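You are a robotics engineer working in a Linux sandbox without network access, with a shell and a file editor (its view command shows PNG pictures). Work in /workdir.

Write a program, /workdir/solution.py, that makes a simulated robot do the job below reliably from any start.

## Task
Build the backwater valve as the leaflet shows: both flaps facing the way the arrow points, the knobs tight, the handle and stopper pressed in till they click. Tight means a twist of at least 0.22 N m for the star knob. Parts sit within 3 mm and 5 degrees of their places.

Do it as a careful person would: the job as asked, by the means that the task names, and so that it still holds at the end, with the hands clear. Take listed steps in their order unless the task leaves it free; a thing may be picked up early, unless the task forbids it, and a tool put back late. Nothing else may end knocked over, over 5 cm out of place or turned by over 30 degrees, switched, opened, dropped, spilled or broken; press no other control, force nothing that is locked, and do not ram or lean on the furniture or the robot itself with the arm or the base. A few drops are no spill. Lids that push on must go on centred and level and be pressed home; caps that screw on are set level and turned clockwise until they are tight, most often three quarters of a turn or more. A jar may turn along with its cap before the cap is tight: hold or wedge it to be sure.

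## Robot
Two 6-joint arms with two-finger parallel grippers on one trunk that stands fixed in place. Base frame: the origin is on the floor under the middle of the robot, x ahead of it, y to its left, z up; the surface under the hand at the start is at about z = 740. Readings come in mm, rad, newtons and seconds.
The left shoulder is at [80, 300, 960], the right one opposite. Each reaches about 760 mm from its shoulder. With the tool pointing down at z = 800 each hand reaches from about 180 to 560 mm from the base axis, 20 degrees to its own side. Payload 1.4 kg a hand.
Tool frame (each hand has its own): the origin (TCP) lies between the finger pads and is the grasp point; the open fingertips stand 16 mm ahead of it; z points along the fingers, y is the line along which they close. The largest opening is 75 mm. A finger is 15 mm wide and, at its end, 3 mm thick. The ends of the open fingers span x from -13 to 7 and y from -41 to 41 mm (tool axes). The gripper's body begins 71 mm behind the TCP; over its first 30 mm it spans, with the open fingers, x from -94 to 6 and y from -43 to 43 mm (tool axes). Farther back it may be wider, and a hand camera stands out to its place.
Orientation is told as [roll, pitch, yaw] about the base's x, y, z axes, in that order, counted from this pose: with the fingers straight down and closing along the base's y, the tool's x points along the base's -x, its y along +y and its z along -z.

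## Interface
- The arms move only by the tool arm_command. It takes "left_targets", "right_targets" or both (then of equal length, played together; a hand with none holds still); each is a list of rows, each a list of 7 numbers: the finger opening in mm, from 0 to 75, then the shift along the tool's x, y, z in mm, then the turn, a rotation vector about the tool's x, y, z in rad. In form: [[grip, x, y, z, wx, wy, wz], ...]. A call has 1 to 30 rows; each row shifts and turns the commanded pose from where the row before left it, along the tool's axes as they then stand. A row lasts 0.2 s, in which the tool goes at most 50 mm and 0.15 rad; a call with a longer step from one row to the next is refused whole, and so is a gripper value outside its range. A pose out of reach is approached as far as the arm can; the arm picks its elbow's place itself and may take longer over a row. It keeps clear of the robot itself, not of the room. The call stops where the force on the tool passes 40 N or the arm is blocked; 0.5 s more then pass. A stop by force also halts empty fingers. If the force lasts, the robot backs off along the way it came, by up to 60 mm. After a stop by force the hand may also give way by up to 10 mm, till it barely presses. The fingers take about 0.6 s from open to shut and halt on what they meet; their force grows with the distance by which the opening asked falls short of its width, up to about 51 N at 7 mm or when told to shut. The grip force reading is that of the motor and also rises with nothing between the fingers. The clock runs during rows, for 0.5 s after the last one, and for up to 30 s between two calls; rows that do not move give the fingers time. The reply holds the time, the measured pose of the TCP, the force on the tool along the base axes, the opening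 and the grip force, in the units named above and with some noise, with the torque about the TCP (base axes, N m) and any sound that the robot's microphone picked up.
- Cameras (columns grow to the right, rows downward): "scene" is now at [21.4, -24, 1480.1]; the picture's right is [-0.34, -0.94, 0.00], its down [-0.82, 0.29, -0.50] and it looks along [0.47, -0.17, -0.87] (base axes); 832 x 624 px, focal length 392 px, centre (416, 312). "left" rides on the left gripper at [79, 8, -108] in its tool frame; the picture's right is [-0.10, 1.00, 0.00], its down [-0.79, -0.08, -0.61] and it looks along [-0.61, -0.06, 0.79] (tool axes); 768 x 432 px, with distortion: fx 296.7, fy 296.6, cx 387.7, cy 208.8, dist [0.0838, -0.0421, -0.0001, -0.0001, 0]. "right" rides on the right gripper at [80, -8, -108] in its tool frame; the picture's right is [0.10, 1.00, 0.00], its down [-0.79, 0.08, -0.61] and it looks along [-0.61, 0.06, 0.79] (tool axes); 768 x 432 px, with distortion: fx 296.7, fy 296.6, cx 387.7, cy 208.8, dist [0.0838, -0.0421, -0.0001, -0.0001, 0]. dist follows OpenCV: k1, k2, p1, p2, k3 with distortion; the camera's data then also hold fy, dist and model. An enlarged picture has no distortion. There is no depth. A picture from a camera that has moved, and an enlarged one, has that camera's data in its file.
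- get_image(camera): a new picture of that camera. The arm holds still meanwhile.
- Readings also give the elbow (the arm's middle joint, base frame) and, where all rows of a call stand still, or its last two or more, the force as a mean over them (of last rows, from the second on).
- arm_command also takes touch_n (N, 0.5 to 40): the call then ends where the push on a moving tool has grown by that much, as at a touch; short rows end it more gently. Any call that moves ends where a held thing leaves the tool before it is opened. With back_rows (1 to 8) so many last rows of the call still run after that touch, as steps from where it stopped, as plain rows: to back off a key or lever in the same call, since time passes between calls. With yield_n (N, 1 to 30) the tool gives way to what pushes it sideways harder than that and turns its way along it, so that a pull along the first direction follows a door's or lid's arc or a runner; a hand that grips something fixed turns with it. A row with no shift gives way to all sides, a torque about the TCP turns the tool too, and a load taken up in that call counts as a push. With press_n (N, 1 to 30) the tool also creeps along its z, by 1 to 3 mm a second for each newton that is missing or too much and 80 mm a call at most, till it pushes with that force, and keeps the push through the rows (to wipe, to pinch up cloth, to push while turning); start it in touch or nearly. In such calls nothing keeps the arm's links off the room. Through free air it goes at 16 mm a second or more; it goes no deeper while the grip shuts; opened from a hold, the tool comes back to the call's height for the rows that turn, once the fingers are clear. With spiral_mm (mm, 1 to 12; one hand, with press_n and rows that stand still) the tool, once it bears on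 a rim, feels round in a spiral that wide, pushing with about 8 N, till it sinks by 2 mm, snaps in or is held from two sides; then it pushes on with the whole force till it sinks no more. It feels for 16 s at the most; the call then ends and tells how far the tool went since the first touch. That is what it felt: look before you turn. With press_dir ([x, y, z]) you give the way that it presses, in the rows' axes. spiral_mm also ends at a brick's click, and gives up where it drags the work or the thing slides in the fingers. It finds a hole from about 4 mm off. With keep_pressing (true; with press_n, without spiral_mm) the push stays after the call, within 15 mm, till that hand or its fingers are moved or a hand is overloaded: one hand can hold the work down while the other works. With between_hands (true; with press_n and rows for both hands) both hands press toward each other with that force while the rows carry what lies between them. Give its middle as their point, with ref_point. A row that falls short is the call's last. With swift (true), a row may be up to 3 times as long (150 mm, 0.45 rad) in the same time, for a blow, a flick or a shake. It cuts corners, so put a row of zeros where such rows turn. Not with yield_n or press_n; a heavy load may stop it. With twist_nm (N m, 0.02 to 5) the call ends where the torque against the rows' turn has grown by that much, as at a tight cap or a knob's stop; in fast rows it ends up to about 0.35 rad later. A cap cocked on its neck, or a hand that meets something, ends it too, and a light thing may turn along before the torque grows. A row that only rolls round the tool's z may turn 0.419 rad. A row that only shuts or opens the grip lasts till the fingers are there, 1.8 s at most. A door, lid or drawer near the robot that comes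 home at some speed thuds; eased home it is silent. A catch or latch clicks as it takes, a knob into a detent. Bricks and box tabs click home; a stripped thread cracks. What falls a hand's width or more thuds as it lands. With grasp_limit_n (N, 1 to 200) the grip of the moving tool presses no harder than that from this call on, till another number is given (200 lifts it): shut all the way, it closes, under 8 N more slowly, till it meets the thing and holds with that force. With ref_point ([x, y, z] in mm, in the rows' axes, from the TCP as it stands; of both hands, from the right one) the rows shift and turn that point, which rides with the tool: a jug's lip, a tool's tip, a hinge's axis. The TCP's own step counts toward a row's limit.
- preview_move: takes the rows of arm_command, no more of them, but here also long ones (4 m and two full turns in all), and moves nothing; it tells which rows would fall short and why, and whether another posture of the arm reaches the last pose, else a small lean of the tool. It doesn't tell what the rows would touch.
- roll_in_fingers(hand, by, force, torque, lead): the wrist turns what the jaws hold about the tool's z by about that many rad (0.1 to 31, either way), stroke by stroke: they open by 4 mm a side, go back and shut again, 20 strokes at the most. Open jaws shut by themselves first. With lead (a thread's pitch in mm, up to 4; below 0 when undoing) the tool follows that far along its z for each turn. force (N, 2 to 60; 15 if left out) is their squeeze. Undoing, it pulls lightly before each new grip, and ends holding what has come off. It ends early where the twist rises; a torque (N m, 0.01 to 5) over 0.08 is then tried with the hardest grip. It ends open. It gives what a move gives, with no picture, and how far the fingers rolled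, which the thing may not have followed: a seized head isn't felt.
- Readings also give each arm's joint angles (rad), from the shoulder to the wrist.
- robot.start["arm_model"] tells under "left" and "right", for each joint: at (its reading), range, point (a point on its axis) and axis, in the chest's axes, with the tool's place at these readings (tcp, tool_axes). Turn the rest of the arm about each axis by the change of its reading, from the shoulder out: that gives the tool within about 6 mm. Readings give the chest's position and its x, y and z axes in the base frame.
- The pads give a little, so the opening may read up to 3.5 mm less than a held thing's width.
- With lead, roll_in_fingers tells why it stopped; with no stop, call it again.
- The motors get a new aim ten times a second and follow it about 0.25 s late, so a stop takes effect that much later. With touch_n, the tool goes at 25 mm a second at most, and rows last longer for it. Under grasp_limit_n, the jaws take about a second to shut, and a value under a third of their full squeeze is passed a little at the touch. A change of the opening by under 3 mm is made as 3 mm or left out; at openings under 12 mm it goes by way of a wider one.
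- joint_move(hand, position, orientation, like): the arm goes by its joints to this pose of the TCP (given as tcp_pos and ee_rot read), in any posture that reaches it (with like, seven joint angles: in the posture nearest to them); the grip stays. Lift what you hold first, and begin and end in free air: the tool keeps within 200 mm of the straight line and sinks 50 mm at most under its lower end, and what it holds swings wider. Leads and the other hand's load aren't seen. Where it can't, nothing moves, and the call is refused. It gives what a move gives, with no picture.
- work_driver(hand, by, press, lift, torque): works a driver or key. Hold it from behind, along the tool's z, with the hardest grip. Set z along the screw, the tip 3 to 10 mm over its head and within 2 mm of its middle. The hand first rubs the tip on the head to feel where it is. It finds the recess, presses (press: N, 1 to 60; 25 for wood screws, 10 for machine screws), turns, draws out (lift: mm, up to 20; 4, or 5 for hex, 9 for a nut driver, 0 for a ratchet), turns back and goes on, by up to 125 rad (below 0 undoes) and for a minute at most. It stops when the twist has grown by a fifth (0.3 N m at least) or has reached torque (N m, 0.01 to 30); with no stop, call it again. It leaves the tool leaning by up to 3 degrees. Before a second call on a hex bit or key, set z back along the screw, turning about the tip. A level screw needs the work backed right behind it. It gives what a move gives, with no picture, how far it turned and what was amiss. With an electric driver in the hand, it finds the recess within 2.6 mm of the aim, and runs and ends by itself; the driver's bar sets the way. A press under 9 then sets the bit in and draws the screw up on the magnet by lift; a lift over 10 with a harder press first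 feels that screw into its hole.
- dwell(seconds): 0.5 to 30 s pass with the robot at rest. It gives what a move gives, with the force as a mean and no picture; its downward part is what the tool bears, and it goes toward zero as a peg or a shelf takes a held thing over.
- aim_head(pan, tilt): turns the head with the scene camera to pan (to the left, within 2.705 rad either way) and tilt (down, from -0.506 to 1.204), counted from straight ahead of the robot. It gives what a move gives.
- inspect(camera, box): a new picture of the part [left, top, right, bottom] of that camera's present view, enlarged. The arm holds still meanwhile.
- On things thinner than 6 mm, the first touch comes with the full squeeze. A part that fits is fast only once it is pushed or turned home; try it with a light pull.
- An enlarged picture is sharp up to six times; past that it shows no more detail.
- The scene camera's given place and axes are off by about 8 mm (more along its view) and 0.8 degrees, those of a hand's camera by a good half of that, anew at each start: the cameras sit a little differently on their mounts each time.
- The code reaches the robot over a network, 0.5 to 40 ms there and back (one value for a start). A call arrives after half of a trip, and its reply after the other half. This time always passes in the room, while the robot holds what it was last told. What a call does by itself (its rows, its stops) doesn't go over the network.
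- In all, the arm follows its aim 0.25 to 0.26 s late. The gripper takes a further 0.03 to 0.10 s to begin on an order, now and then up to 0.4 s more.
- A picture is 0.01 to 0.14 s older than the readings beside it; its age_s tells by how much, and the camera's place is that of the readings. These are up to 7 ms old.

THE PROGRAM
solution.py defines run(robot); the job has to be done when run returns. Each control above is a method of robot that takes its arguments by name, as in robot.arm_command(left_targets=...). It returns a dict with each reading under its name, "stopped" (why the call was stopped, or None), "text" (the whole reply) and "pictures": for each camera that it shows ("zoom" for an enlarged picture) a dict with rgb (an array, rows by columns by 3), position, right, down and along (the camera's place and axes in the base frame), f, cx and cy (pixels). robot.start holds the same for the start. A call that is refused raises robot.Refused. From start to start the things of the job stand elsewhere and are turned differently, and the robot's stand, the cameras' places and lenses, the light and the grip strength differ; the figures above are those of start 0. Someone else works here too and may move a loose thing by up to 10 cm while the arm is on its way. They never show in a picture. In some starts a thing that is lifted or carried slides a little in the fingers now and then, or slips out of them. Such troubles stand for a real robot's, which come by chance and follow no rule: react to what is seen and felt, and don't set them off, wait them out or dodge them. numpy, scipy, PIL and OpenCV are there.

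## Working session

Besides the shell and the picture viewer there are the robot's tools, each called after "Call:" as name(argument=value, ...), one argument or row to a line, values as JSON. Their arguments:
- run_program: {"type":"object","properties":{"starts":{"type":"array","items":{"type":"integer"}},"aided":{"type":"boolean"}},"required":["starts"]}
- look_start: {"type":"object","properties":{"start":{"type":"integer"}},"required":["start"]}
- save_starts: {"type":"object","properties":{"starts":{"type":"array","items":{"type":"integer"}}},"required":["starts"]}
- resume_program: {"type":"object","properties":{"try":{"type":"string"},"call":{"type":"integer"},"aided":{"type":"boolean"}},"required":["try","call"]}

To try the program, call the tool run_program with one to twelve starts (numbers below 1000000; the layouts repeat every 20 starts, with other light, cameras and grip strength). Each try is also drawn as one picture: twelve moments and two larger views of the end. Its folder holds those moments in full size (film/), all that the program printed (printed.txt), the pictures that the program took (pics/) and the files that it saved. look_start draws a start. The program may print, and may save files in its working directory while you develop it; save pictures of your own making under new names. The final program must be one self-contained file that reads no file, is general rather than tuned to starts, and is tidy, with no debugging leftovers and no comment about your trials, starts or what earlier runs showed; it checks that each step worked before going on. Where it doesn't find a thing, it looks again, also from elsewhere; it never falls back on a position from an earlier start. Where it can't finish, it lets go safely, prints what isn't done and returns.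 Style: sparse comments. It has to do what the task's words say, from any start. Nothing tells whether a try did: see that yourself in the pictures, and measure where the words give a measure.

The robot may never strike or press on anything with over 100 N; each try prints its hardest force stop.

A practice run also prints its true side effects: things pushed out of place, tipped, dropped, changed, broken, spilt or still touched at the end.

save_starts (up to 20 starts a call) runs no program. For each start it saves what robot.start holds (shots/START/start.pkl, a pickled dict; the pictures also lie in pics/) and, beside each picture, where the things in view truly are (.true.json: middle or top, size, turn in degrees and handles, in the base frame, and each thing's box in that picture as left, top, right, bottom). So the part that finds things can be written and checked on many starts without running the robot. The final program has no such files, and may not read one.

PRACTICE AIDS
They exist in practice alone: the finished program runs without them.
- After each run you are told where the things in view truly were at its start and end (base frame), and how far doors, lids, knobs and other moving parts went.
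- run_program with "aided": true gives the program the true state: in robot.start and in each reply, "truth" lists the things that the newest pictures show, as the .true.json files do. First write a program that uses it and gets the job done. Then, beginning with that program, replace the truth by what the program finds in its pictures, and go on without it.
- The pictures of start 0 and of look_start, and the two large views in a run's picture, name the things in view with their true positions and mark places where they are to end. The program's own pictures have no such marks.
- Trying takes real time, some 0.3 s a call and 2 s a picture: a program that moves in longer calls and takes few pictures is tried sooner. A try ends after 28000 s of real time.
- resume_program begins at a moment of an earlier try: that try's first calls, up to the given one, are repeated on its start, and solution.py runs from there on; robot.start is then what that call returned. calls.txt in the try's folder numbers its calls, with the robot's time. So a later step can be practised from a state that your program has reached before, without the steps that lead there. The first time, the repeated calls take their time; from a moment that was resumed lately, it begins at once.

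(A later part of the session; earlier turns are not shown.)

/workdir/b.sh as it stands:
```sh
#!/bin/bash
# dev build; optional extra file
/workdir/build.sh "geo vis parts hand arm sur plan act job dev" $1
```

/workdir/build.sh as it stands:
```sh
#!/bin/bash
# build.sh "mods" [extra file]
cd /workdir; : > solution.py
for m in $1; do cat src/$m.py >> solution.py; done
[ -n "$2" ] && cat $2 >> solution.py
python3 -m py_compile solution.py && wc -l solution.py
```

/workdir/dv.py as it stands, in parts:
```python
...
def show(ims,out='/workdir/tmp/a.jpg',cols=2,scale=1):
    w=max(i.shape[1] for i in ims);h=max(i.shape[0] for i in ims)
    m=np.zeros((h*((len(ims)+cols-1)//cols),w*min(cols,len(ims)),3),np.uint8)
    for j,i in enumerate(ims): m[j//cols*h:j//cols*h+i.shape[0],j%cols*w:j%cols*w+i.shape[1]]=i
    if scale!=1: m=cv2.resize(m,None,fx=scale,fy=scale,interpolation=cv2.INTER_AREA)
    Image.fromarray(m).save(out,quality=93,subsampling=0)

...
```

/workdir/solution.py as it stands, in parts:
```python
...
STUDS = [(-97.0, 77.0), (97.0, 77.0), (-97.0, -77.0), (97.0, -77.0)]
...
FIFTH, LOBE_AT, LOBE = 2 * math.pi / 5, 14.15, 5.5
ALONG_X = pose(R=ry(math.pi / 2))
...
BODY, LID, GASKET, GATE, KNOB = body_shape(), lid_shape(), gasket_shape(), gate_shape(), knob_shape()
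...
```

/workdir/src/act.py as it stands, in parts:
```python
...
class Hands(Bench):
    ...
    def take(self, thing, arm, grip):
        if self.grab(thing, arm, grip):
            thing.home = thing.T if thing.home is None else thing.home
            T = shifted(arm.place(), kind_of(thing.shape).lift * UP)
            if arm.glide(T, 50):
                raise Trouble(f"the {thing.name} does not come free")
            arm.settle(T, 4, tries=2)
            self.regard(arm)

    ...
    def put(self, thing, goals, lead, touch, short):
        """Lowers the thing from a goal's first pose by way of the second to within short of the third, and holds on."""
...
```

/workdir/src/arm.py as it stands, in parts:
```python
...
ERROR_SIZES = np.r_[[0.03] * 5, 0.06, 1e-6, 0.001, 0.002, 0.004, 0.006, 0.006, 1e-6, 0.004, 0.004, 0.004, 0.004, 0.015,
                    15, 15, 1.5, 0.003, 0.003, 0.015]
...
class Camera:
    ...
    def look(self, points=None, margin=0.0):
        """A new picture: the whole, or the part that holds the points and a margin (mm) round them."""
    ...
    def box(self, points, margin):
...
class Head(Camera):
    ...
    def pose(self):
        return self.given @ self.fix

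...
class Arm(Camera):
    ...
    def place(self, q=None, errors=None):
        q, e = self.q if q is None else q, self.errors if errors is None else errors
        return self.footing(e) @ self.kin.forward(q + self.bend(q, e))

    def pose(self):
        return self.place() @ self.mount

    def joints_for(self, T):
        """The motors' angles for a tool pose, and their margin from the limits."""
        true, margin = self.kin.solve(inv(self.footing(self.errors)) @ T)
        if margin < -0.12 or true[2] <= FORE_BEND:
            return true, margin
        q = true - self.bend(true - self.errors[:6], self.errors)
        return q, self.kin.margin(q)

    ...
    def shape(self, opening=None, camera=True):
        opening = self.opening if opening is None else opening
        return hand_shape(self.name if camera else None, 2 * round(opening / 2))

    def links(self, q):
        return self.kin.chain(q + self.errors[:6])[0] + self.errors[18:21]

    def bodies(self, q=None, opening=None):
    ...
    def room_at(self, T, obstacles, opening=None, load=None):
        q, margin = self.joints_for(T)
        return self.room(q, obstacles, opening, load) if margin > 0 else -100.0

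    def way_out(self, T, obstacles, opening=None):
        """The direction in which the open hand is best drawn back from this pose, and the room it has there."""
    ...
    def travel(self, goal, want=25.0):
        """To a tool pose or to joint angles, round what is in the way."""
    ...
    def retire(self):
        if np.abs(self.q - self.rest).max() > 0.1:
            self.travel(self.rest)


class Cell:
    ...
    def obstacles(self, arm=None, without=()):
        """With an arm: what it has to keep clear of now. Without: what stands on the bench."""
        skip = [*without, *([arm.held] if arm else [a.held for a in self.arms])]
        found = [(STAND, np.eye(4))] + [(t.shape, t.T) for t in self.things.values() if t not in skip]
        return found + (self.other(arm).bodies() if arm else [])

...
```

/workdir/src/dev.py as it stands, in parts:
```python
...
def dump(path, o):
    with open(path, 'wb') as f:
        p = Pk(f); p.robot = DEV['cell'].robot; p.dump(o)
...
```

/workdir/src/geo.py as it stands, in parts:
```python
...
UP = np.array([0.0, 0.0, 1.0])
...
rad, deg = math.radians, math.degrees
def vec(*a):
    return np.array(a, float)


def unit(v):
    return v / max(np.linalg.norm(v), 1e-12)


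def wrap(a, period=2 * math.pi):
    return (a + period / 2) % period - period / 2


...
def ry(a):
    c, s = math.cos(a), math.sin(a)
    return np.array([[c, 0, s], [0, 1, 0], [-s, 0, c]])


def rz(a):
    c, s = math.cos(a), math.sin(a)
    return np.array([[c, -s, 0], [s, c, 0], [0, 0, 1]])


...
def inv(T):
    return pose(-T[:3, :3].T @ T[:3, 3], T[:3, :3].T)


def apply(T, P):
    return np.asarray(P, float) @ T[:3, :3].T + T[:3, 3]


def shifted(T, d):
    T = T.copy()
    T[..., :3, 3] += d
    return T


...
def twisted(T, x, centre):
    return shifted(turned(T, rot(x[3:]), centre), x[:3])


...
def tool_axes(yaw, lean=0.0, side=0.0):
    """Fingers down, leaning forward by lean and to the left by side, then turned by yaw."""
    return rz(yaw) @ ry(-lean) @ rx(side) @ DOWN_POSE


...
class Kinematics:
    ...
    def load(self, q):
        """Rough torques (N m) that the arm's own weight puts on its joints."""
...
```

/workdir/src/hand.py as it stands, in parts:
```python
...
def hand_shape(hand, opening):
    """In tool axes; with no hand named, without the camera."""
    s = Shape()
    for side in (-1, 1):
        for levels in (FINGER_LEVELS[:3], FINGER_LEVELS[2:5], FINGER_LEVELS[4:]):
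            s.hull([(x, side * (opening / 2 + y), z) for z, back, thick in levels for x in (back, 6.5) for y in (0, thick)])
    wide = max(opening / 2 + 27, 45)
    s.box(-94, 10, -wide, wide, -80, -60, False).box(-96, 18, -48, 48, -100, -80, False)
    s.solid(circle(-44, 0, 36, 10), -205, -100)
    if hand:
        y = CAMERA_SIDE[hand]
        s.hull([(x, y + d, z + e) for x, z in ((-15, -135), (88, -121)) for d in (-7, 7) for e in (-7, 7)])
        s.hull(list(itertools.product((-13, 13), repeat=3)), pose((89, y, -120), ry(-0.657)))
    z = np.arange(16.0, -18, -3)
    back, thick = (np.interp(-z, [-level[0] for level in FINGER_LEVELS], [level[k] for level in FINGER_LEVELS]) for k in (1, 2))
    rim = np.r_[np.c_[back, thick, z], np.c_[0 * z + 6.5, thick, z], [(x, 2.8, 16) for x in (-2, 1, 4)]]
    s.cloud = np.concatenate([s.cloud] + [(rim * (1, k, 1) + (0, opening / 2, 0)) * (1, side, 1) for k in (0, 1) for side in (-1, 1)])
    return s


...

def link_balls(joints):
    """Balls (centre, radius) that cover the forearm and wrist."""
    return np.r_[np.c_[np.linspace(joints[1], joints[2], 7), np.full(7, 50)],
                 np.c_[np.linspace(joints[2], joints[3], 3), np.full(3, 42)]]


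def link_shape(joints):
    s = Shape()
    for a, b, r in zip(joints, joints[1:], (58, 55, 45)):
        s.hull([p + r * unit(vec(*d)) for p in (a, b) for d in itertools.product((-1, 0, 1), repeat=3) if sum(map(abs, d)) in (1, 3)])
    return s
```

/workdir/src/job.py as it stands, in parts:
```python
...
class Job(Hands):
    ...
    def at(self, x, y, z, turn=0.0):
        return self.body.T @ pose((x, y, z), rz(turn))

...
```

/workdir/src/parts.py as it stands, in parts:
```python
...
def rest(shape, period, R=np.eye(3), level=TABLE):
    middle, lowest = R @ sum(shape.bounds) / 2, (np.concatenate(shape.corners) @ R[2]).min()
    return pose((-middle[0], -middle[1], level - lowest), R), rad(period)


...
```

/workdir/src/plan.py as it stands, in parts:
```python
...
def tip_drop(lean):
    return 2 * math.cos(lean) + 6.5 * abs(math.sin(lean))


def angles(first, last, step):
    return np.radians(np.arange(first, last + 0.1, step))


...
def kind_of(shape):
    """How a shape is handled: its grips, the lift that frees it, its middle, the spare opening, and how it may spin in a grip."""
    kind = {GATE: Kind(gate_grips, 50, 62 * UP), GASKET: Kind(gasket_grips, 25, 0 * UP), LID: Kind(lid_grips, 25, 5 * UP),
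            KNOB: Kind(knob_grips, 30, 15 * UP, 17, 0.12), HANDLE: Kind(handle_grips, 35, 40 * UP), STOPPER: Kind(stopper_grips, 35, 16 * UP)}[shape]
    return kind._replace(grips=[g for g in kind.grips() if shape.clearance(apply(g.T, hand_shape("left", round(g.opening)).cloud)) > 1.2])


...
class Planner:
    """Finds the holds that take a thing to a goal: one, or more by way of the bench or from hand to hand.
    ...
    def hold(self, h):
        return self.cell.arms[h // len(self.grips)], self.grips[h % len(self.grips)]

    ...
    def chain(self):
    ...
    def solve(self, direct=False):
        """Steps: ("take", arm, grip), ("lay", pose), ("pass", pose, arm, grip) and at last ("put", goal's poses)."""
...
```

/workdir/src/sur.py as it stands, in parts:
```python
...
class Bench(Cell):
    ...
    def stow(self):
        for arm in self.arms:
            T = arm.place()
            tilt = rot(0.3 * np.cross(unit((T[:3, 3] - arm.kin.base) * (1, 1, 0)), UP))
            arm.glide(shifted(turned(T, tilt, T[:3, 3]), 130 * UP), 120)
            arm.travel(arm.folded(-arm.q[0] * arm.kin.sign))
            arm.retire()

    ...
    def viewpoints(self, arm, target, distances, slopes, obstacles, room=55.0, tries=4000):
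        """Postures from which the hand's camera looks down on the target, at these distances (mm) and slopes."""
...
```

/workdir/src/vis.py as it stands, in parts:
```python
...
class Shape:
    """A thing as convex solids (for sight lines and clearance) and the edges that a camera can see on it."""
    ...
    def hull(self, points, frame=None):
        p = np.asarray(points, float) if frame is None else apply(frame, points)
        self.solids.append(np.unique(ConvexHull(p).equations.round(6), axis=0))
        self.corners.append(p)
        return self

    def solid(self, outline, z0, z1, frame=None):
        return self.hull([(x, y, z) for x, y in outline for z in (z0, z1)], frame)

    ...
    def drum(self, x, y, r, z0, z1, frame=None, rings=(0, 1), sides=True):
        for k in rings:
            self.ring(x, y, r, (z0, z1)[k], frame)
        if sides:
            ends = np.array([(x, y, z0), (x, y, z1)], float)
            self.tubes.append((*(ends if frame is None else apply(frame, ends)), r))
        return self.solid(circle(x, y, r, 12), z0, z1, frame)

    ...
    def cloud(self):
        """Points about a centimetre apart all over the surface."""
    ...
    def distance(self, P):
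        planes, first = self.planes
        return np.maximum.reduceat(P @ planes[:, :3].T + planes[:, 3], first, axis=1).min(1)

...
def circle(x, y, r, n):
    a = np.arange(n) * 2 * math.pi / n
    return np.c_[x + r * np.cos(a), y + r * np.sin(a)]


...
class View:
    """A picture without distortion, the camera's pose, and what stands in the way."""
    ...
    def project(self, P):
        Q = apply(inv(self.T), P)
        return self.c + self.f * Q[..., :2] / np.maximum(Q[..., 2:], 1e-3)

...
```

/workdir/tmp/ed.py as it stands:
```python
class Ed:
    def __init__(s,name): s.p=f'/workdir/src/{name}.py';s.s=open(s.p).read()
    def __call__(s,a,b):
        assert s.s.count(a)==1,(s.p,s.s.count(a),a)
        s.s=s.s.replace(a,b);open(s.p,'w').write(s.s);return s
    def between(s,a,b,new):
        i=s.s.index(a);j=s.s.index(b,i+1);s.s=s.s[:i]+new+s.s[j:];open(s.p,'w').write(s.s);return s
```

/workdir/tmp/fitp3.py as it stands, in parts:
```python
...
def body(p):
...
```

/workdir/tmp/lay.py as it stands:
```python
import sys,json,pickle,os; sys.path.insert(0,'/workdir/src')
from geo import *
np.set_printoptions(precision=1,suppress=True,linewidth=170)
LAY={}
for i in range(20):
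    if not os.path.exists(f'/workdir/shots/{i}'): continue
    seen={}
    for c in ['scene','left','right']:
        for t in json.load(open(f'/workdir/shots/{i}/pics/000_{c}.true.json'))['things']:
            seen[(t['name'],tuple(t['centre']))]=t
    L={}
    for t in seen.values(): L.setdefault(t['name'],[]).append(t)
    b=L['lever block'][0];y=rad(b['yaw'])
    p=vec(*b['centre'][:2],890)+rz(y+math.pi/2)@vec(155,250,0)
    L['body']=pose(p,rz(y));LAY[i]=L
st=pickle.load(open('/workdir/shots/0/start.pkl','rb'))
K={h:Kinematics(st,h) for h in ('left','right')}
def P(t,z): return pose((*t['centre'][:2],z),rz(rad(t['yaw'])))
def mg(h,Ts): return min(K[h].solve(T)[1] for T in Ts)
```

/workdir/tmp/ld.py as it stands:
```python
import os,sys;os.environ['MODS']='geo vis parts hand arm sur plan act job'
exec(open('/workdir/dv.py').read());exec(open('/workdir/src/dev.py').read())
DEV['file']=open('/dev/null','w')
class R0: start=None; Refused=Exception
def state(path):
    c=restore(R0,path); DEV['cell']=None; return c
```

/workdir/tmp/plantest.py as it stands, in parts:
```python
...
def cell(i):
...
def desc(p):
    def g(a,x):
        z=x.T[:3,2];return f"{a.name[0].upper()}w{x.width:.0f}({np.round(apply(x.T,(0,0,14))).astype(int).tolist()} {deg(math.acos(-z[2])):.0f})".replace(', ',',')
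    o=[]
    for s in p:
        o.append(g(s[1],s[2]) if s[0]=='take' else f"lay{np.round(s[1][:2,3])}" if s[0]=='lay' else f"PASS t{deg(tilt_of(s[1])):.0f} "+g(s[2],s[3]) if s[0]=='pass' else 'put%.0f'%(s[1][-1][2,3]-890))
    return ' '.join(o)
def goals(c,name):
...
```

```bash
cd /workdir; cat > tmp/k6.py <<'E'
exec(open('/workdir/tmp/plantest.py').read().split("if __name__")[0])
c=cell(0)
for n in ['steel gate','black gate','gasket','lid']: c.things[n].T=goals(c,n)[0][1][-1]
c.things['gasket'].T=c.body.T
if len(sys.argv)>1: del c.things['lid'],c.things['gasket']
k=c.things['knob 1'];pl=Planner(c,k,goals(c,'knob 1'))
for h in np.nonzero(np.isfinite(pl.rest[0]))[0]:
    arm,g=pl.hold(h);T=k.T@g.T;r=arm.room_at(T,pl.obstacles,g.opening)
    if r>-4:
        w,rw=arm.way_out(T,pl.obstacles+[(KNOB,k.T)],g.opening)
        print(arm.name,'yaw %.0f lean %.0f'%(deg(math.atan2(T[1,2],T[0,2])),deg(math.acos(-T[2,2]))),'room %.1f lift %.1f %.1f way %.1f'%(r,arm.room_at(shifted(T,30*UP),pl.obstacles,g.width),arm.room_at(shifted(T,12*UP),pl.obstacles,g.width),rw),w,'m %.2f'%arm.joints_for(T)[1],pl.put.min(0)[h])
E
python3 tmp/k6.py; python3 tmp/k6.py 1
```

```text
right yaw -0 lean 23 room -2.5 lift -3.5 -3.5 way -5.9 [-0.  0.  1.] m 0.55 0.0
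right yaw 12 lean 23 room -2.2 lift -3.5 -3.5 way -5.4 [-0.2 -0.   1. ] m 0.54 0.0
right yaw 24 lean 23 room -2.2 lift -3.5 -3.5 way -6.4 [ 0.  -0.4  0.9] m 0.48 0.0
right yaw 36 lean 23 room -2.4 lift -3.5 -2.4 way -5.4 [-0.2 -0.1  1. ] m 0.38 0.0
right yaw 60 lean 30 room 1.1 lift 2.7 1.3 way -7.3 [-0.5 -0.2  0.8] m 0.37 0.0
right yaw -60 lean 45 room -3.8 lift -2.4 -3.8 way 1.8 [0.  0.6 0.8] m 0.58 0.0
right yaw 72 lean 45 room -1.2 lift -1.0 -1.2 way -6.4 [-0.2 -0.7  0.7] m 0.22 0.0
right yaw -60 lean 52 room 5.7 lift -1.9 2.3 way 3.9 [0.4 0.1 0.9] m 0.67 0.0
right yaw -0 lean 23 room -2.5 lift -2.5 -3.5 way -1.5 [-0.  0.  1.] m 0.55 0.0
right yaw 12 lean 23 room -2.2 lift -2.8 -3.5 way -0.2 [ 0.  -0.4  0.9] m 0.54 0.0
right yaw 24 lean 23 room -2.2 lift -2.8 -3.5 way -1.8 [ 0.  -0.4  0.9] m 0.48 0.0
right yaw 36 lean 23 room -2.4 lift -2.8 -2.4 way -4.1 [-0. -0.  1.] m 0.38 0.0
right yaw -0 lean 30 room -2.9 lift -1.5 -2.9 way -5.5 [ 0.2 -0.4  0.9] m 0.90 0.0
right yaw 12 lean 30 room -2.9 lift -2.7 -2.9 way -1.4 [ 0.2 -0.1  1. ] m 0.89 0.0
right yaw 24 lean 30 room -2.9 lift -0.7 -2.3 way -5.4 [ 0.2 -0.4  0.9] m 0.84 0.0
right yaw 36 lean 30 room -3.0 lift -3.0 -3.0 way -5.4 [ 0.  -0.5  0.9] m 0.75 0.0
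right yaw 48 lean 30 room -2.9 lift -1.7 -1.7 way -5.9 [-0.4  0.2  0.9] m 0.61 0.0
right yaw 60 lean 30 room 1.1 lift 2.7 8.2 way -6.7 [-0. -0.  1.] m 0.37 0.0
right yaw -60 lean 45 room -3.8 lift 0.1 -3.8 way 1.8 [0.  0.6 0.8] m 0.58 0.0
right yaw 72 lean 45 room -1.2 lift 6.0 -1.2 way -6.1 [-0.2  0.3  0.9] m 0.22 0.0
right yaw -60 lean 52 room 5.7 lift -1.9 2.3 way 3.9 [0.4 0.1 0.9] m 0.67 0.0
```

```bash
cd /workdir; cat > tmp/x1.py <<'E'
exec(open('/workdir/tmp/ed.py').read())
e=Ed('plan')
e("""        T = P @ grip.T
        room = min(arm.room_at(T, self.obstacles, grip.opening), arm.room_at(shifted(T, self.kind.lift * UP), self.obstacles, grip.width))
        return min(room, arm.way_out(T, self.obstacles + [(self.thing.shape, P)], grip.opening)[1]) if room > 2 else room
""","""        T = P @ grip.T
        room = arm.room_at(T, self.obstacles, grip.opening)
        if room > 2:
            way, out = arm.way_out(T, self.obstacles + [(self.thing.shape, P)], grip.opening)
            room = min(room, out, lift_off(arm, self.thing, T, way, self.obstacles)[1])
        return room
""")
e("""def strain(margin):
""","""def lift_off(arm, thing, T, way, obstacles):
    \"\"\"The shift that lifts a gripped thing, and the room for it: straight up, or else the way the hand came.\"\"\"
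    for shift in kind_of(thing.shape).lift * np.array([UP, way])[:1 + (way[2] > 0.6 and thing.shape is not GATE)]:
        room = min(arm.room_at(shifted(T, share * shift), obstacles, 50) for share in (0.5, 1))
        if room > 2:
            break
    return shift, room


def strain(margin):
""")
e("itertools.product(angles(-15, 52.5, 7.5), angles(6, 354, 12))","itertools.product(angles(-15, 52.5, 7.5), angles(0, 354, 6))")
e("askew = abs(wrap(yaw - math.pi / 2, FIFTH / 2)) > 0.1","askew = abs(wrap(yaw - math.pi / 2, FIFTH / 2)) > 0.05")
E
python3 tmp/x1.py
cat > tmp/k6.py <<'E'
exec(open('/workdir/tmp/plantest.py').read().split("if __name__")[0])
rng=np.random.default_rng(0)
for i in (0,14):
  for t in range(10):
    c=cell(i)
    for n in ['steel gate','black gate','gasket','lid']: c.things[n].T=goals(c,n)[0][1][-1]
    c.things['gasket'].T=c.body.T
    k=c.things['knob 1'];k.T=twisted(k.T,rng.normal(size=6)*(2,2,1,.005,.005,.05),k.T[:3,3])
    for a in c.arms: a.errors=rng.normal(size=24)*ERROR_SIZES*np.r_[[1]*18,.3,.3,1,1,1,1]*.8
    t0=time.time();pl=Planner(c,k,goals(c,'knob 1'))
    try: p=pl.solve();print(i,'%.1f %.1fs'%(pl.total,time.time()-t0),desc(p),[round(v,1) for s,v in pl.checked.items() if s[0]=='place' and v>2])
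    except Trouble: print(i,'FAIL')
E
python3 tmp/k6.py
```

```text
0 0.6 1.6s Rw38([-1,0,12] 52) put11 [np.float64(4.3), np.float64(4.0)]
0 FAIL
0 0.7 1.2s Rw38([-1,0,12] 52) put11 [np.float64(2.6)]
0 0.7 1.2s Rw37([-1,0,12] 52) put11 [np.float64(2.6), np.float64(2.8)]
0 0.6 1.2s Rw37([-1,0,12] 52) put11 [np.float64(4.0)]
0 0.6 1.1s Rw37([-1,0,12] 52) put11 [np.float64(3.1), np.float64(3.6)]
0 0.6 1.2s Rw38([-1,0,12] 52) put11 [np.float64(3.9), np.float64(2.6)]
0 0.6 1.2s Rw38([-1,0,12] 52) put11 [np.float64(3.9)]
0 0.6 1.4s Rw38([-1,0,12] 52) put11 [np.float64(2.5), np.float64(4.3), np.float64(2.5)]
0 0.6 1.4s Rw38([-1,0,12] 52) put11 [np.float64(2.3), np.float64(3.6)]
14 0.6 1.0s Lw38([1,1,12] 38) put11 [np.float64(3.3)]
14 0.4 0.6s Lw38([0,1,12] 38) put11 [np.float64(4.9), np.float64(2.2)]
14 0.4 0.6s Lw38([0,1,12] 38) put11 [np.float64(3.5), np.float64(4.9)]
14 FAIL
14 0.6 0.9s Lw38([0,1,12] 38) put11 [np.float64(2.2), np.float64(3.2)]
14 0.6 0.9s Lw38([1,1,12] 38) put11 [np.float64(3.2)]
14 0.6 1.0s Lw38([0,0,12] 45) put11 [np.float64(2.5), np.float64(3.2)]
14 FAIL
14 FAIL
14 0.4 0.6s Lw38([0,1,12] 38) put11 [np.float64(3.6), np.float64(5.4)]
```

```bash
cd /workdir; cat > tmp/k5.py <<'E'
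exec(open('/workdir/tmp/plantest.py').read().split("if __name__")[0])
CASES={0:(-67,163),14:(-6,187)}
for i,(x,y) in CASES.items():
    c=cell(i);K=c.at(x,y,-150);ob=[(BODY,c.body.T),(LID,c.at(0,0,3))];out=[]
    S=Shape().box(-112,112,-92,92,-7.5,11).box(-85,85,-68,68,-150,0).box(-10,4,-44,44,0,38).drum(76, 0, 55, 85, 165, ALONG_X, (1,)).drum(76, 0, 64, -165, -85, ALONG_X, (), False)
    for xx,yy in STUDS: S.drum(xx,yy,4,0,20)
    for ai,arm in enumerate(c.arms):
      for yaw,lean,side in itertools.product(angles(0,354,6),angles(-15,52.5,7.5),angles(0,0,10)):
        R=tool_axes(yaw,lean,side);T=pose(K[:3,3]+(0,0,6+tip_drop(lean))-14*R[:,2],R)
        q,m=arm.joints_for(T)
        if m>0.035:
            W=apply(T,arm.shape(52).cloud);b=link_balls(arm.links(q))
            dh=S.distance(apply(inv(c.body.T),W));dl=S.distance(apply(inv(c.body.T),b[:,:3]))-b[:,3]
            if dh.min()>-6 and dl.min()>-20: out.append((min(dh.min(),dl.min()+10,20),ai,deg(yaw),deg(lean),m,dh.min(),*arm.shape(52).cloud[dh.argmin()],dl.min(),dl.argmin()))
    print('L',i,len(out))
    for o in sorted(out)[::-1][:22]: print(np.round(o,2))
E
python3 tmp/k5.py
```

```text
L 0 22
[  10.2    1.    60.    30.     0.3   10.2  107.2    5.  -122.3    3.     9. ]
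[   9.9    1.   294.    45.     0.3    9.9  -36.6  -34.2 -129.2    1.1    9. ]
[   8.6    1.    66.    37.5    0.4    8.9  -24.9   28.4 -164.2   -1.4    9. ]
[   7.9    1.    72.    45.     0.2    7.9  -24.9   28.4 -175.8   -0.8    9. ]
[   7.4    1.   294.    52.5    0.4    7.4  -68.6  -48.  -100.    16.9    5. ]
[   6.3    1.   300.    52.5    0.7    6.3  -68.6  -48.  -100.     9.5    6. ]
[   3.7    1.   300.    45.     0.6    3.7  -36.6  -34.2 -129.2   -3.5    9. ]
[   3.6    1.   306.    30.     0.3    3.6   91.3  -21.  -101.8   -1.6    9. ]
[   1.6    1.   300.    37.5    0.4    3.7  -32.9  -34.2 -152.5   -8.4    9. ]
[   1.6    1.    60.    37.5    0.6    5.2  -18.9   24.1 -158.3   -8.4    9. ]
[   1.     1.   306.    45.     0.8    2.5  -36.6  -34.2 -140.8   -9.     9. ]
[   0.1    1.   306.    52.5    0.7    0.1  -59.1  -31.3 -129.2    3.2    8. ]
[  -0.2    1.    66.    45.     0.6    0.9  -24.9   28.4 -164.2  -10.2    9. ]
[ -0.2   1.  246.  -15.    0.2  -0.2 -94.  -53.  -80.   -7.3   9. ]
[  -0.8    1.    72.    52.5    0.3   -0.8  -24.9   28.4 -187.5   -9.7    8. ]
[  -3.7    1.    54.    30.     0.5   -3.7  107.2    5.  -122.3   -1.6    9. ]
[ -3.8   1.  120.  -15.    0.1  -3.8 -94.   53.  -80.   -9.8   9. ]
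[  -3.9    1.   312.    52.5    0.8   -3.9  -59.1  -31.3 -129.2   -5.     8. ]
[  -5.     1.   306.    37.5    0.6    2.1   70.8  -21.  -117.7  -15.     9. ]
[  -5.7    1.   312.    45.     0.9   -5.7   70.8  -21.  -117.7  -15.4    9. ]
[  -5.8    1.   312.    30.     0.5   -5.8   91.3  -21.  -101.8   -5.8    9. ]
[  -9.2    1.    60.    45.     0.8   -5.5  -18.9   24.1 -170.   -19.2    9. ]
L 14 15
[  15.8    0.   306.    37.5    0.4   15.8  -23.9  -27.7 -175.8    9.     9. ]
[  10.4    0.   312.    37.5    0.6   10.4   95.5   -5.  -131.4    2.9    9. ]
[  10.4    0.   300.    45.     0.5   10.4  -23.9  -27.7 -187.5    1.7    8. ]
[   7.7    0.    48.    37.5    0.4    7.7   91.3   21.  -101.8    2.9    9. ]
[   3.     0.   294.    52.5    0.3    7.8  -36.6  -34.2 -187.5   -7.     8. ]
[   3.     0.   306.    45.     0.7    3.6  -23.9  -27.7 -175.8   -7.     8. ]
[   2.7    0.    54.    45.     0.4    2.7  -18.9   24.1 -181.7   -3.6    9. ]
[   0.3    0.   318.    30.     0.3    0.3  107.2   -5.  -122.3   14.3    9. ]
[  -1.     0.   318.    37.5    0.7   -1.    95.5   -5.  -131.4   -2.6    9. ]
[  -1.5    0.   312.    45.     0.8    1.3  -25.9  -29.1 -164.2  -11.5    9. ]
[  -1.5    0.    48.    45.     0.7   -1.2  -13.3   16.5 -181.7  -11.5    9. ]
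[  -2.     0.    60.    52.5    0.3   -2.   -24.9   28.4 -187.5  -11.1    8. ]
[  -3.     0.   300.    52.5    0.7    0.7  -29.9  -32.1 -187.5  -13.     8. ]
[  -3.4    0.    42.    37.5    0.6   -3.4   82.1   21.  -132.3   -2.6    9. ]
[  -8.6    0.    42.    45.     0.8   -5.5  -18.9   24.1 -170.   -18.6    9. ]
```

```bash
cd /workdir; cat > tmp/e8.py <<'E'

def run(robot):
    c = Job(robot); c.stow(); L, R = c.arms
    k = 0
    for q in ([0.7, 0.1, 1.3, 0.2, 0, 0], [0.7, 0.1, 1.3, 0.2, 0, 1.57], [0.7, 0.1, 1.3, 1.2, 0.8, 0]):
        R.travel(vec(*q))
        w = R.links(R.q)[3]
        for hand_view in (0, 1):
            if hand_view:
                best = None
                for ql in itertools.islice(c.viewpoints(L, w - 20 * UP, (280, 330), (-0.25, 0.25), c.obstacles(L), 50, 20000), 1): L.travel(ql)
                cam = L
            else:
                L.retire(); cam = c.head
            v = cam.look(R.links(R.q)[2:], 150)
            v.tone = v.free = None
            pickle.dump(dict(rgb=v.rgb, f=v.f, c=v.c, T=v.T, tool=R.place(), links=R.links(R.q), q=R.q), open(f'w{k}.pkl', 'wb')); k += 1
        L.retire()
E
./b.sh tmp/e8.py
```

```text
2408 solution.py
```

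Call:
run_program(
  starts=[2],
  aided=true,
)

```text
start 2: the program ran to its end; ended at 61 s after 22 calls; force stops 0; side effects: none; picture: runs/018_start2/film.png
truly, at the start (base frame, mm): steel flap gate middle [567.0, 204.0, 815.0], turned -178.0 degrees; black flap gate middle [637.0, 206.0, 815.0], turned -178.0 degrees; lid gasket middle [404.0, 229.0, 757.0], turned -90.0 degrees; backwater valve lid middle [600.0, -415.0, 758.0], turned 85.0 degrees; star knob middle [350.0, 65.0, 753.0], turned 76.0 degrees; star knob middle [357.0, -31.0, 753.0], turned 53.0 degrees; star knob middle [398.0, -177.0, 753.0], turned 10.0 degrees; star knob middle [416.0, 48.0, 753.0], turned -129.0 degrees; locking handle middle [481.0, -221.0, 752.0], turned -95.0 degrees; test stopper middle [434.0, -75.0, 756.0], turned -91.0 degrees; lever block middle [415.0, -290.0, 757.0], turned -90.0 degrees; gasket rest middle [404.0, 229.0, 748.0], turned -90.0 degrees; gate rack middle [607.0, 205.0, 762.0], turned 2.0 degrees
truly, at the end (base frame, mm): steel flap gate middle [567.0, 204.0, 815.0], turned -178.0 degrees; black flap gate middle [637.0, 206.0, 815.0], turned -178.0 degrees; lid gasket middle [404.0, 229.0, 757.0], turned -90.0 degrees; backwater valve lid middle [600.0, -415.0, 758.0], turned 85.0 degrees; star knob middle [350.0, 65.0, 753.0], turned 76.0 degrees; star knob middle [357.0, -31.0, 753.0], turned 53.0 degrees; star knob middle [398.0, -177.0, 753.0], turned 10.0 degrees; star knob middle [416.0, 48.0, 753.0], turned -129.0 degrees; locking handle middle [481.0, -221.0, 752.0], turned -95.0 degrees; test stopper middle [434.0, -75.0, 756.0], turned -91.0 degrees; lever block middle [415.0, -290.0, 757.0],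 turned -90.0 degrees
```

```bash
cd /workdir; cat > tmp/w1.py <<'E'
exec(open('/workdir/tmp/ld.py').read())
ims=[]
for k in range(6):
    d=pickle.load(open(f'runs/018_start2/w{k}.pkl','rb'));v=View(dict(rgb=d['rgb'],f=d['f'],cx=d['c'][0]+.5,cy=d['c'][1]+.5),d['T']);im=v.rgb.copy()
    for p in hand_shape('right',74).corners:
        uv=v.project(apply(d['tool'],p)).astype(np.int32);cv2.polylines(im,[cv2.convexHull(uv)],True,(0,255,0),1)
    for b in link_balls(d['links']):
        u=v.project(b[:3]);cv2.circle(im,tuple(u.astype(int).tolist()),int(b[3]*v.f/apply(inv(v.T),b[:3])[2]),(255,0,255),1);cv2.circle(im,tuple(u.astype(int).tolist()),2,(255,255,0),-1)
    im=np.clip(255*(im/255.)**.7,0,255).astype(np.uint8);ims.append(im);print(im.shape)
show(ims[0::2],cols=2,out='tmp/a.jpg');show(ims[1::2],cols=2,out='tmp/b.jpg')
E
python3 tmp/w1.py
```

```text
(624, 832, 3)
(435, 768, 3)
(624, 832, 3)Traceback (most recent call last):
  File "/workdir/tmp/w1.py", line 8, in <module>
    u=v.project(b[:3]);cv2.circle(im,tuple(u.astype(int).tolist()),int(b[3]*v.f/apply(inv(v.T),b[:3])[2]),(255,0,255),1);cv2.circle(im,tuple(u.astype(int).tolist()),2,(255,255,0),-1)
                       ~~~~~~~~~~^^^^^^^^^^^^^^^^^^^^^^^^^^^^^^^^^^^^^^^^^^^^^^^^^^^^^^^^^^^^^^^^^^^^^^^^^^^^^^^^^^^^^^^
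cv2.error: OpenCV(4.12.0) /io/opencv/modules/imgproc/src/drawing.cpp:1912: error: (-215:Assertion failed) radius >= 0 && thickness <= MAX_THICKNESS && 0 <= shift && shift <= XY_SHIFT in function 'circle'
```

View /workdir/tmp/a.jpg

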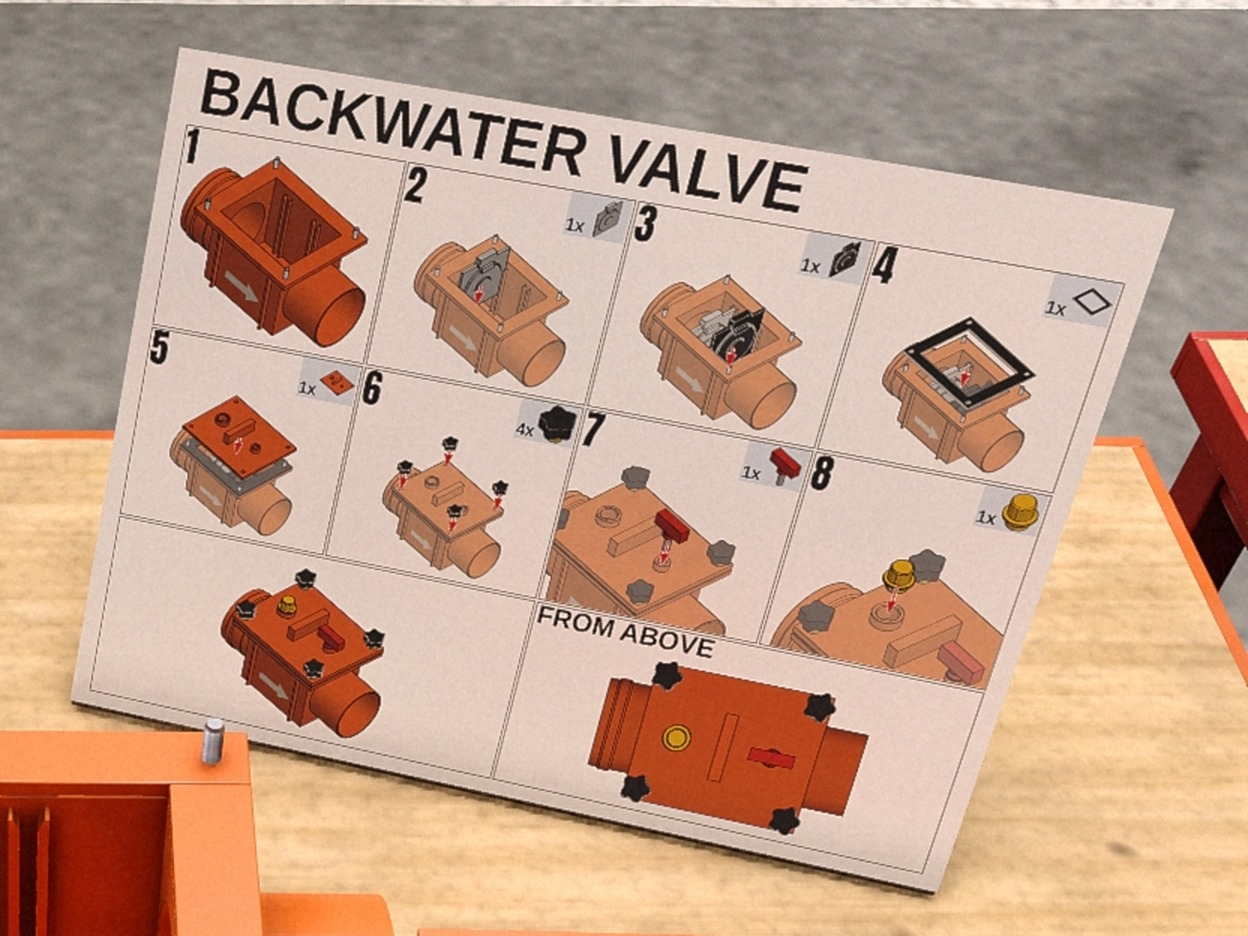

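View /workdir/tmp/b.jpg

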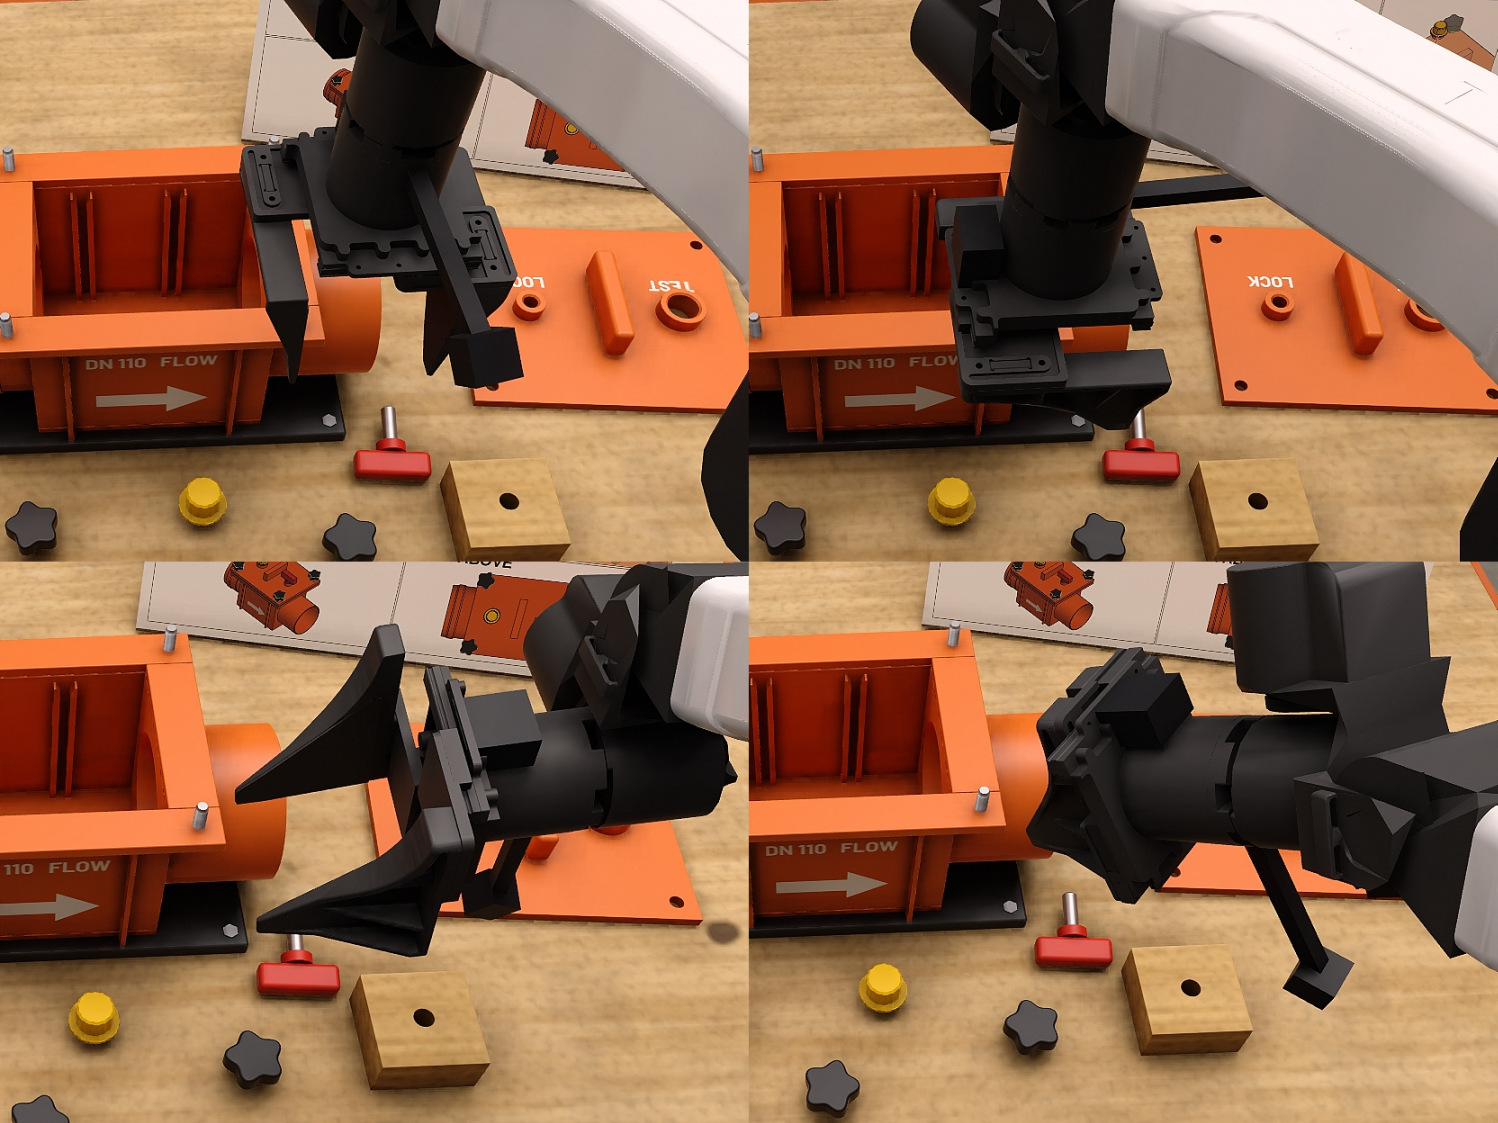

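```bash
cd /workdir; sed -i 's/int(b\[3\]\*v.f\/apply(inv(v.T),b\[:3\])\[2\])/abs(int(b[3]*v.f\/apply(inv(v.T),b[:3])[2]))/' tmp/w1.py; sed -i "s/^show(ims.*/show(ims,cols=2,out='tmp\/a.jpg',scale=.85)/" tmp/w1.py; python3 tmp/w1.py
```

```text
(624, 832, 3)
(435, 768, 3)
(624, 832, 3)
(432, 768, 3)
(624, 832, 3)
(435, 768, 3)
```

View /workdir/tmp/a.jpg

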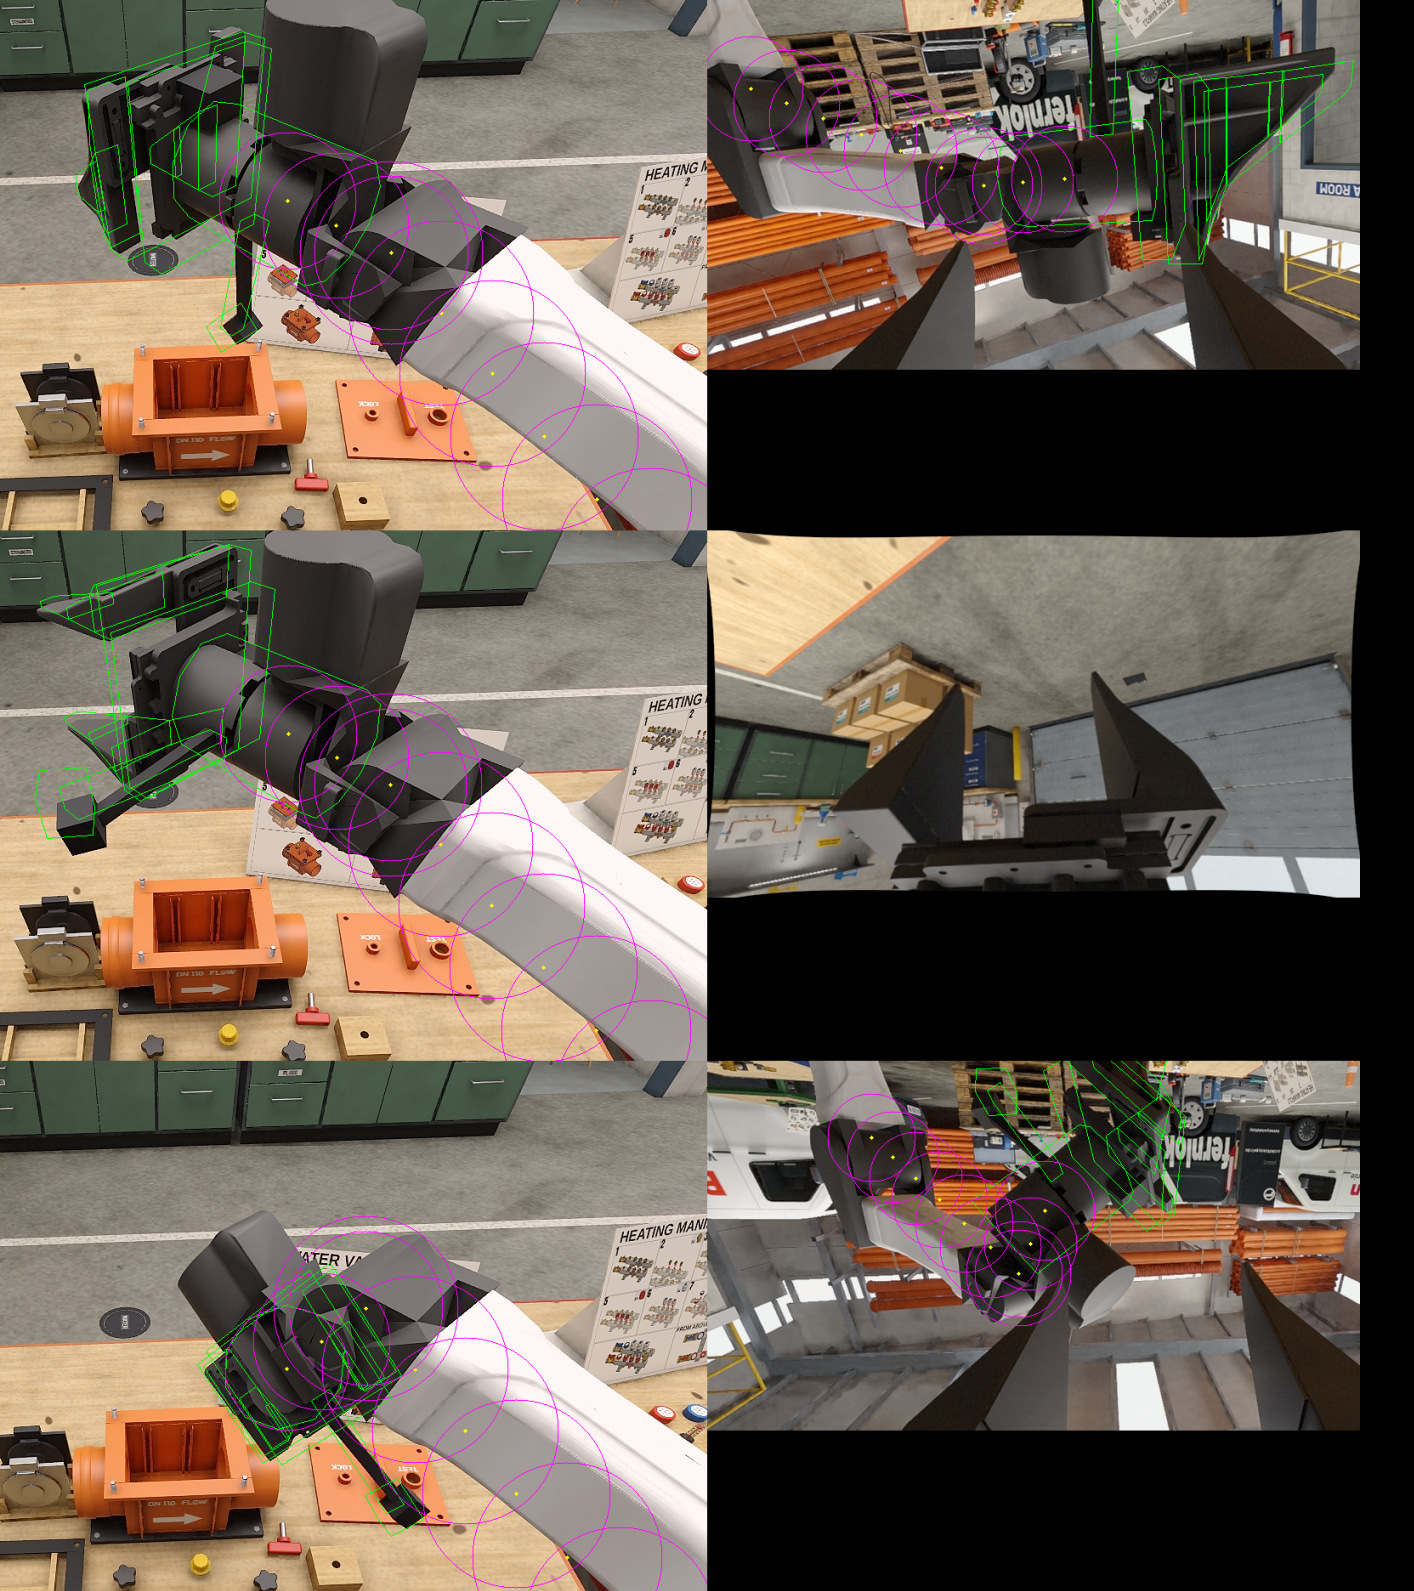

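```bash
cd /workdir; cat > tmp/x1.py <<'E'
exec(open('/workdir/tmp/ed.py').read())
e=Ed('hand')
e("s.solid(circle(-44, 0, 36, 10), -205, -100)","s.solid(circle(-44, 0, 32, 12), -205, -100)")
e.s=e.s[:e.s.index("def link_balls")]+'''def link_balls(joints):
    """Balls (centre, radius) that cover the elbow, the forearm, the wrist and its motor."""
    _, elbow, forearm, pitch, wrist, motor = joints
    return np.c_[np.r_[np.linspace(forearm, pitch, 8), [elbow, (pitch + wrist) / 2, wrist, motor]], [42] * 7 + [44, 52, 36, 33, 41]]


def link_shape(joints):
    s = Shape()
    for a, b, r in zip(joints, joints[1:], (58, 55, 48, 45, 44)):
        s.hull([p + r * unit(vec(*d)) for p in (a, b) for d in itertools.product((-1, 0, 1), repeat=3) if sum(map(abs, d)) in (1, 3)])
    return s
'''
open(e.p,'w').write(e.s)
e=Ed('arm')
e("""        return self.kin.chain(q + self.errors[:6])[0] + self.errors[18:21]
""","""        \"\"\"The shoulder, the elbow, the forearm's two ends, the wrist, and the motor that stands out there.\"\"\"
        q = q + self.errors[:6]
        shoulder, elbow, pitch, wrist = self.kin.chain(q)[0] + self.errors[18:21]
        inward = [(rz(q[0]) @ ry(q[1:k].sum()))[:, 0] for k in (3, 4)]
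        return np.array([shoulder, elbow, elbow - 60 * inward[0], pitch, wrist, wrist - 58 * inward[1]])
""")
e=Ed('act')
e("""            T = shifted(arm.place(), kind_of(thing.shape).lift * UP)
""","""            way, _ = arm.way_out(arm.place(), self.obstacles())
            T = shifted(arm.place(), lift_off(arm, thing, arm.place(), way, self.obstacles())[0])
""")
E
python3 tmp/x1.py; grep -n "links(" src/*.py; python3 tmp/k6.py
sed -i "s/link_balls(d\['links'\])/link_balls(state('runs\/017_start2\/'+[f for f in os.listdir('runs\/017_start2') if 'state' in f][0]).arms[1].links(d['q']))/; s/show(ims,cols=2,out='tmp\/a.jpg',scale=.85)/show([ims[0],ims[1]],cols=2,out='tmp\/a.jpg',scale=.7)/" tmp/w1.py; python3 tmp/w1.py >/dev/null
```

```text
src/arm.py:177:    def links(self, q):
src/arm.py:186:        return [(self.shape(opening), self.place(q)), (link_shape(self.links(q)), np.eye(4))]
src/arm.py:194:        hand, balls = self.shape(opening).cloud, link_balls(self.links(q))
0 0.6 1.5s Rw38([-1,0,12] 52) put11 [np.float64(4.3), np.float64(4.0)]
0 FAIL
0 0.7 1.4s Rw38([0,0,12] 45) put11 [np.float64(2.8), np.float64(2.6)]
0 0.7 1.3s Rw37([-1,0,12] 52) put11 [np.float64(2.6), np.float64(2.8)]
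0 0.6 1.2s Rw37([-1,0,12] 52) put11 [np.float64(4.0)]
0 0.6 1.1s Rw37([-1,0,12] 52) put11 [np.float64(2.2), np.float64(3.1), np.float64(4.3)]
0 0.6 1.3s Rw38([-1,0,12] 52) put11 [np.float64(3.9), np.float64(3.0), np.float64(2.1), np.float64(2.6)]
0 0.6 1.3s Rw38([-1,0,12] 52) put11 [np.float64(2.1), np.float64(3.9)]
0 0.6 1.4s Rw38([-1,0,12] 52) put11 [np.float64(2.5), np.float64(2.2), np.float64(4.3), np.float64(3.6)]
0 0.6 1.4s Rw38([0,0,12] 45) put11 [np.float64(3.7), np.float64(3.6)]
14 0.5 0.9s Lw37([1,1,12] 38) put11 [np.float64(3.3), np.float64(4.1), np.float64(3.9)]
14 0.4 0.6s Lw38([1,1,12] 38) put11 [np.float64(4.9), np.float64(4.9), np.float64(2.1)]
14 0.4 0.5s Lw38([0,1,12] 38) put11 [np.float64(3.5), np.float64(4.9)]
14 0.7 0.8s Lw38([1,1,12] 38) put11 [np.float64(2.5)]
14 0.5 0.9s Lw38([0,0,12] 45) put11 [np.float64(2.7), np.float64(3.2), np.float64(4.2)]
14 0.5 0.9s Lw37([1,1,12] 38) put11 [np.float64(3.2), np.float64(4.2), np.float64(2.1)]
14 0.5 0.6s Lw38([0,0,12] 45) put11 [np.float64(3.3), np.float64(2.5), np.float64(4.0), np.float64(7.1)]
14 0.4 0.6s Lw38([1,1,12] 38) put11 [np.float64(4.9), np.float64(5.0)]
14 0.5 0.9s Lw38([1,1,12] 38) put11 [np.float64(4.0)]
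14 0.4 0.5s Lw38([0,1,12] 38) put11 [np.float64(3.6), np.float64(5.4)]
```

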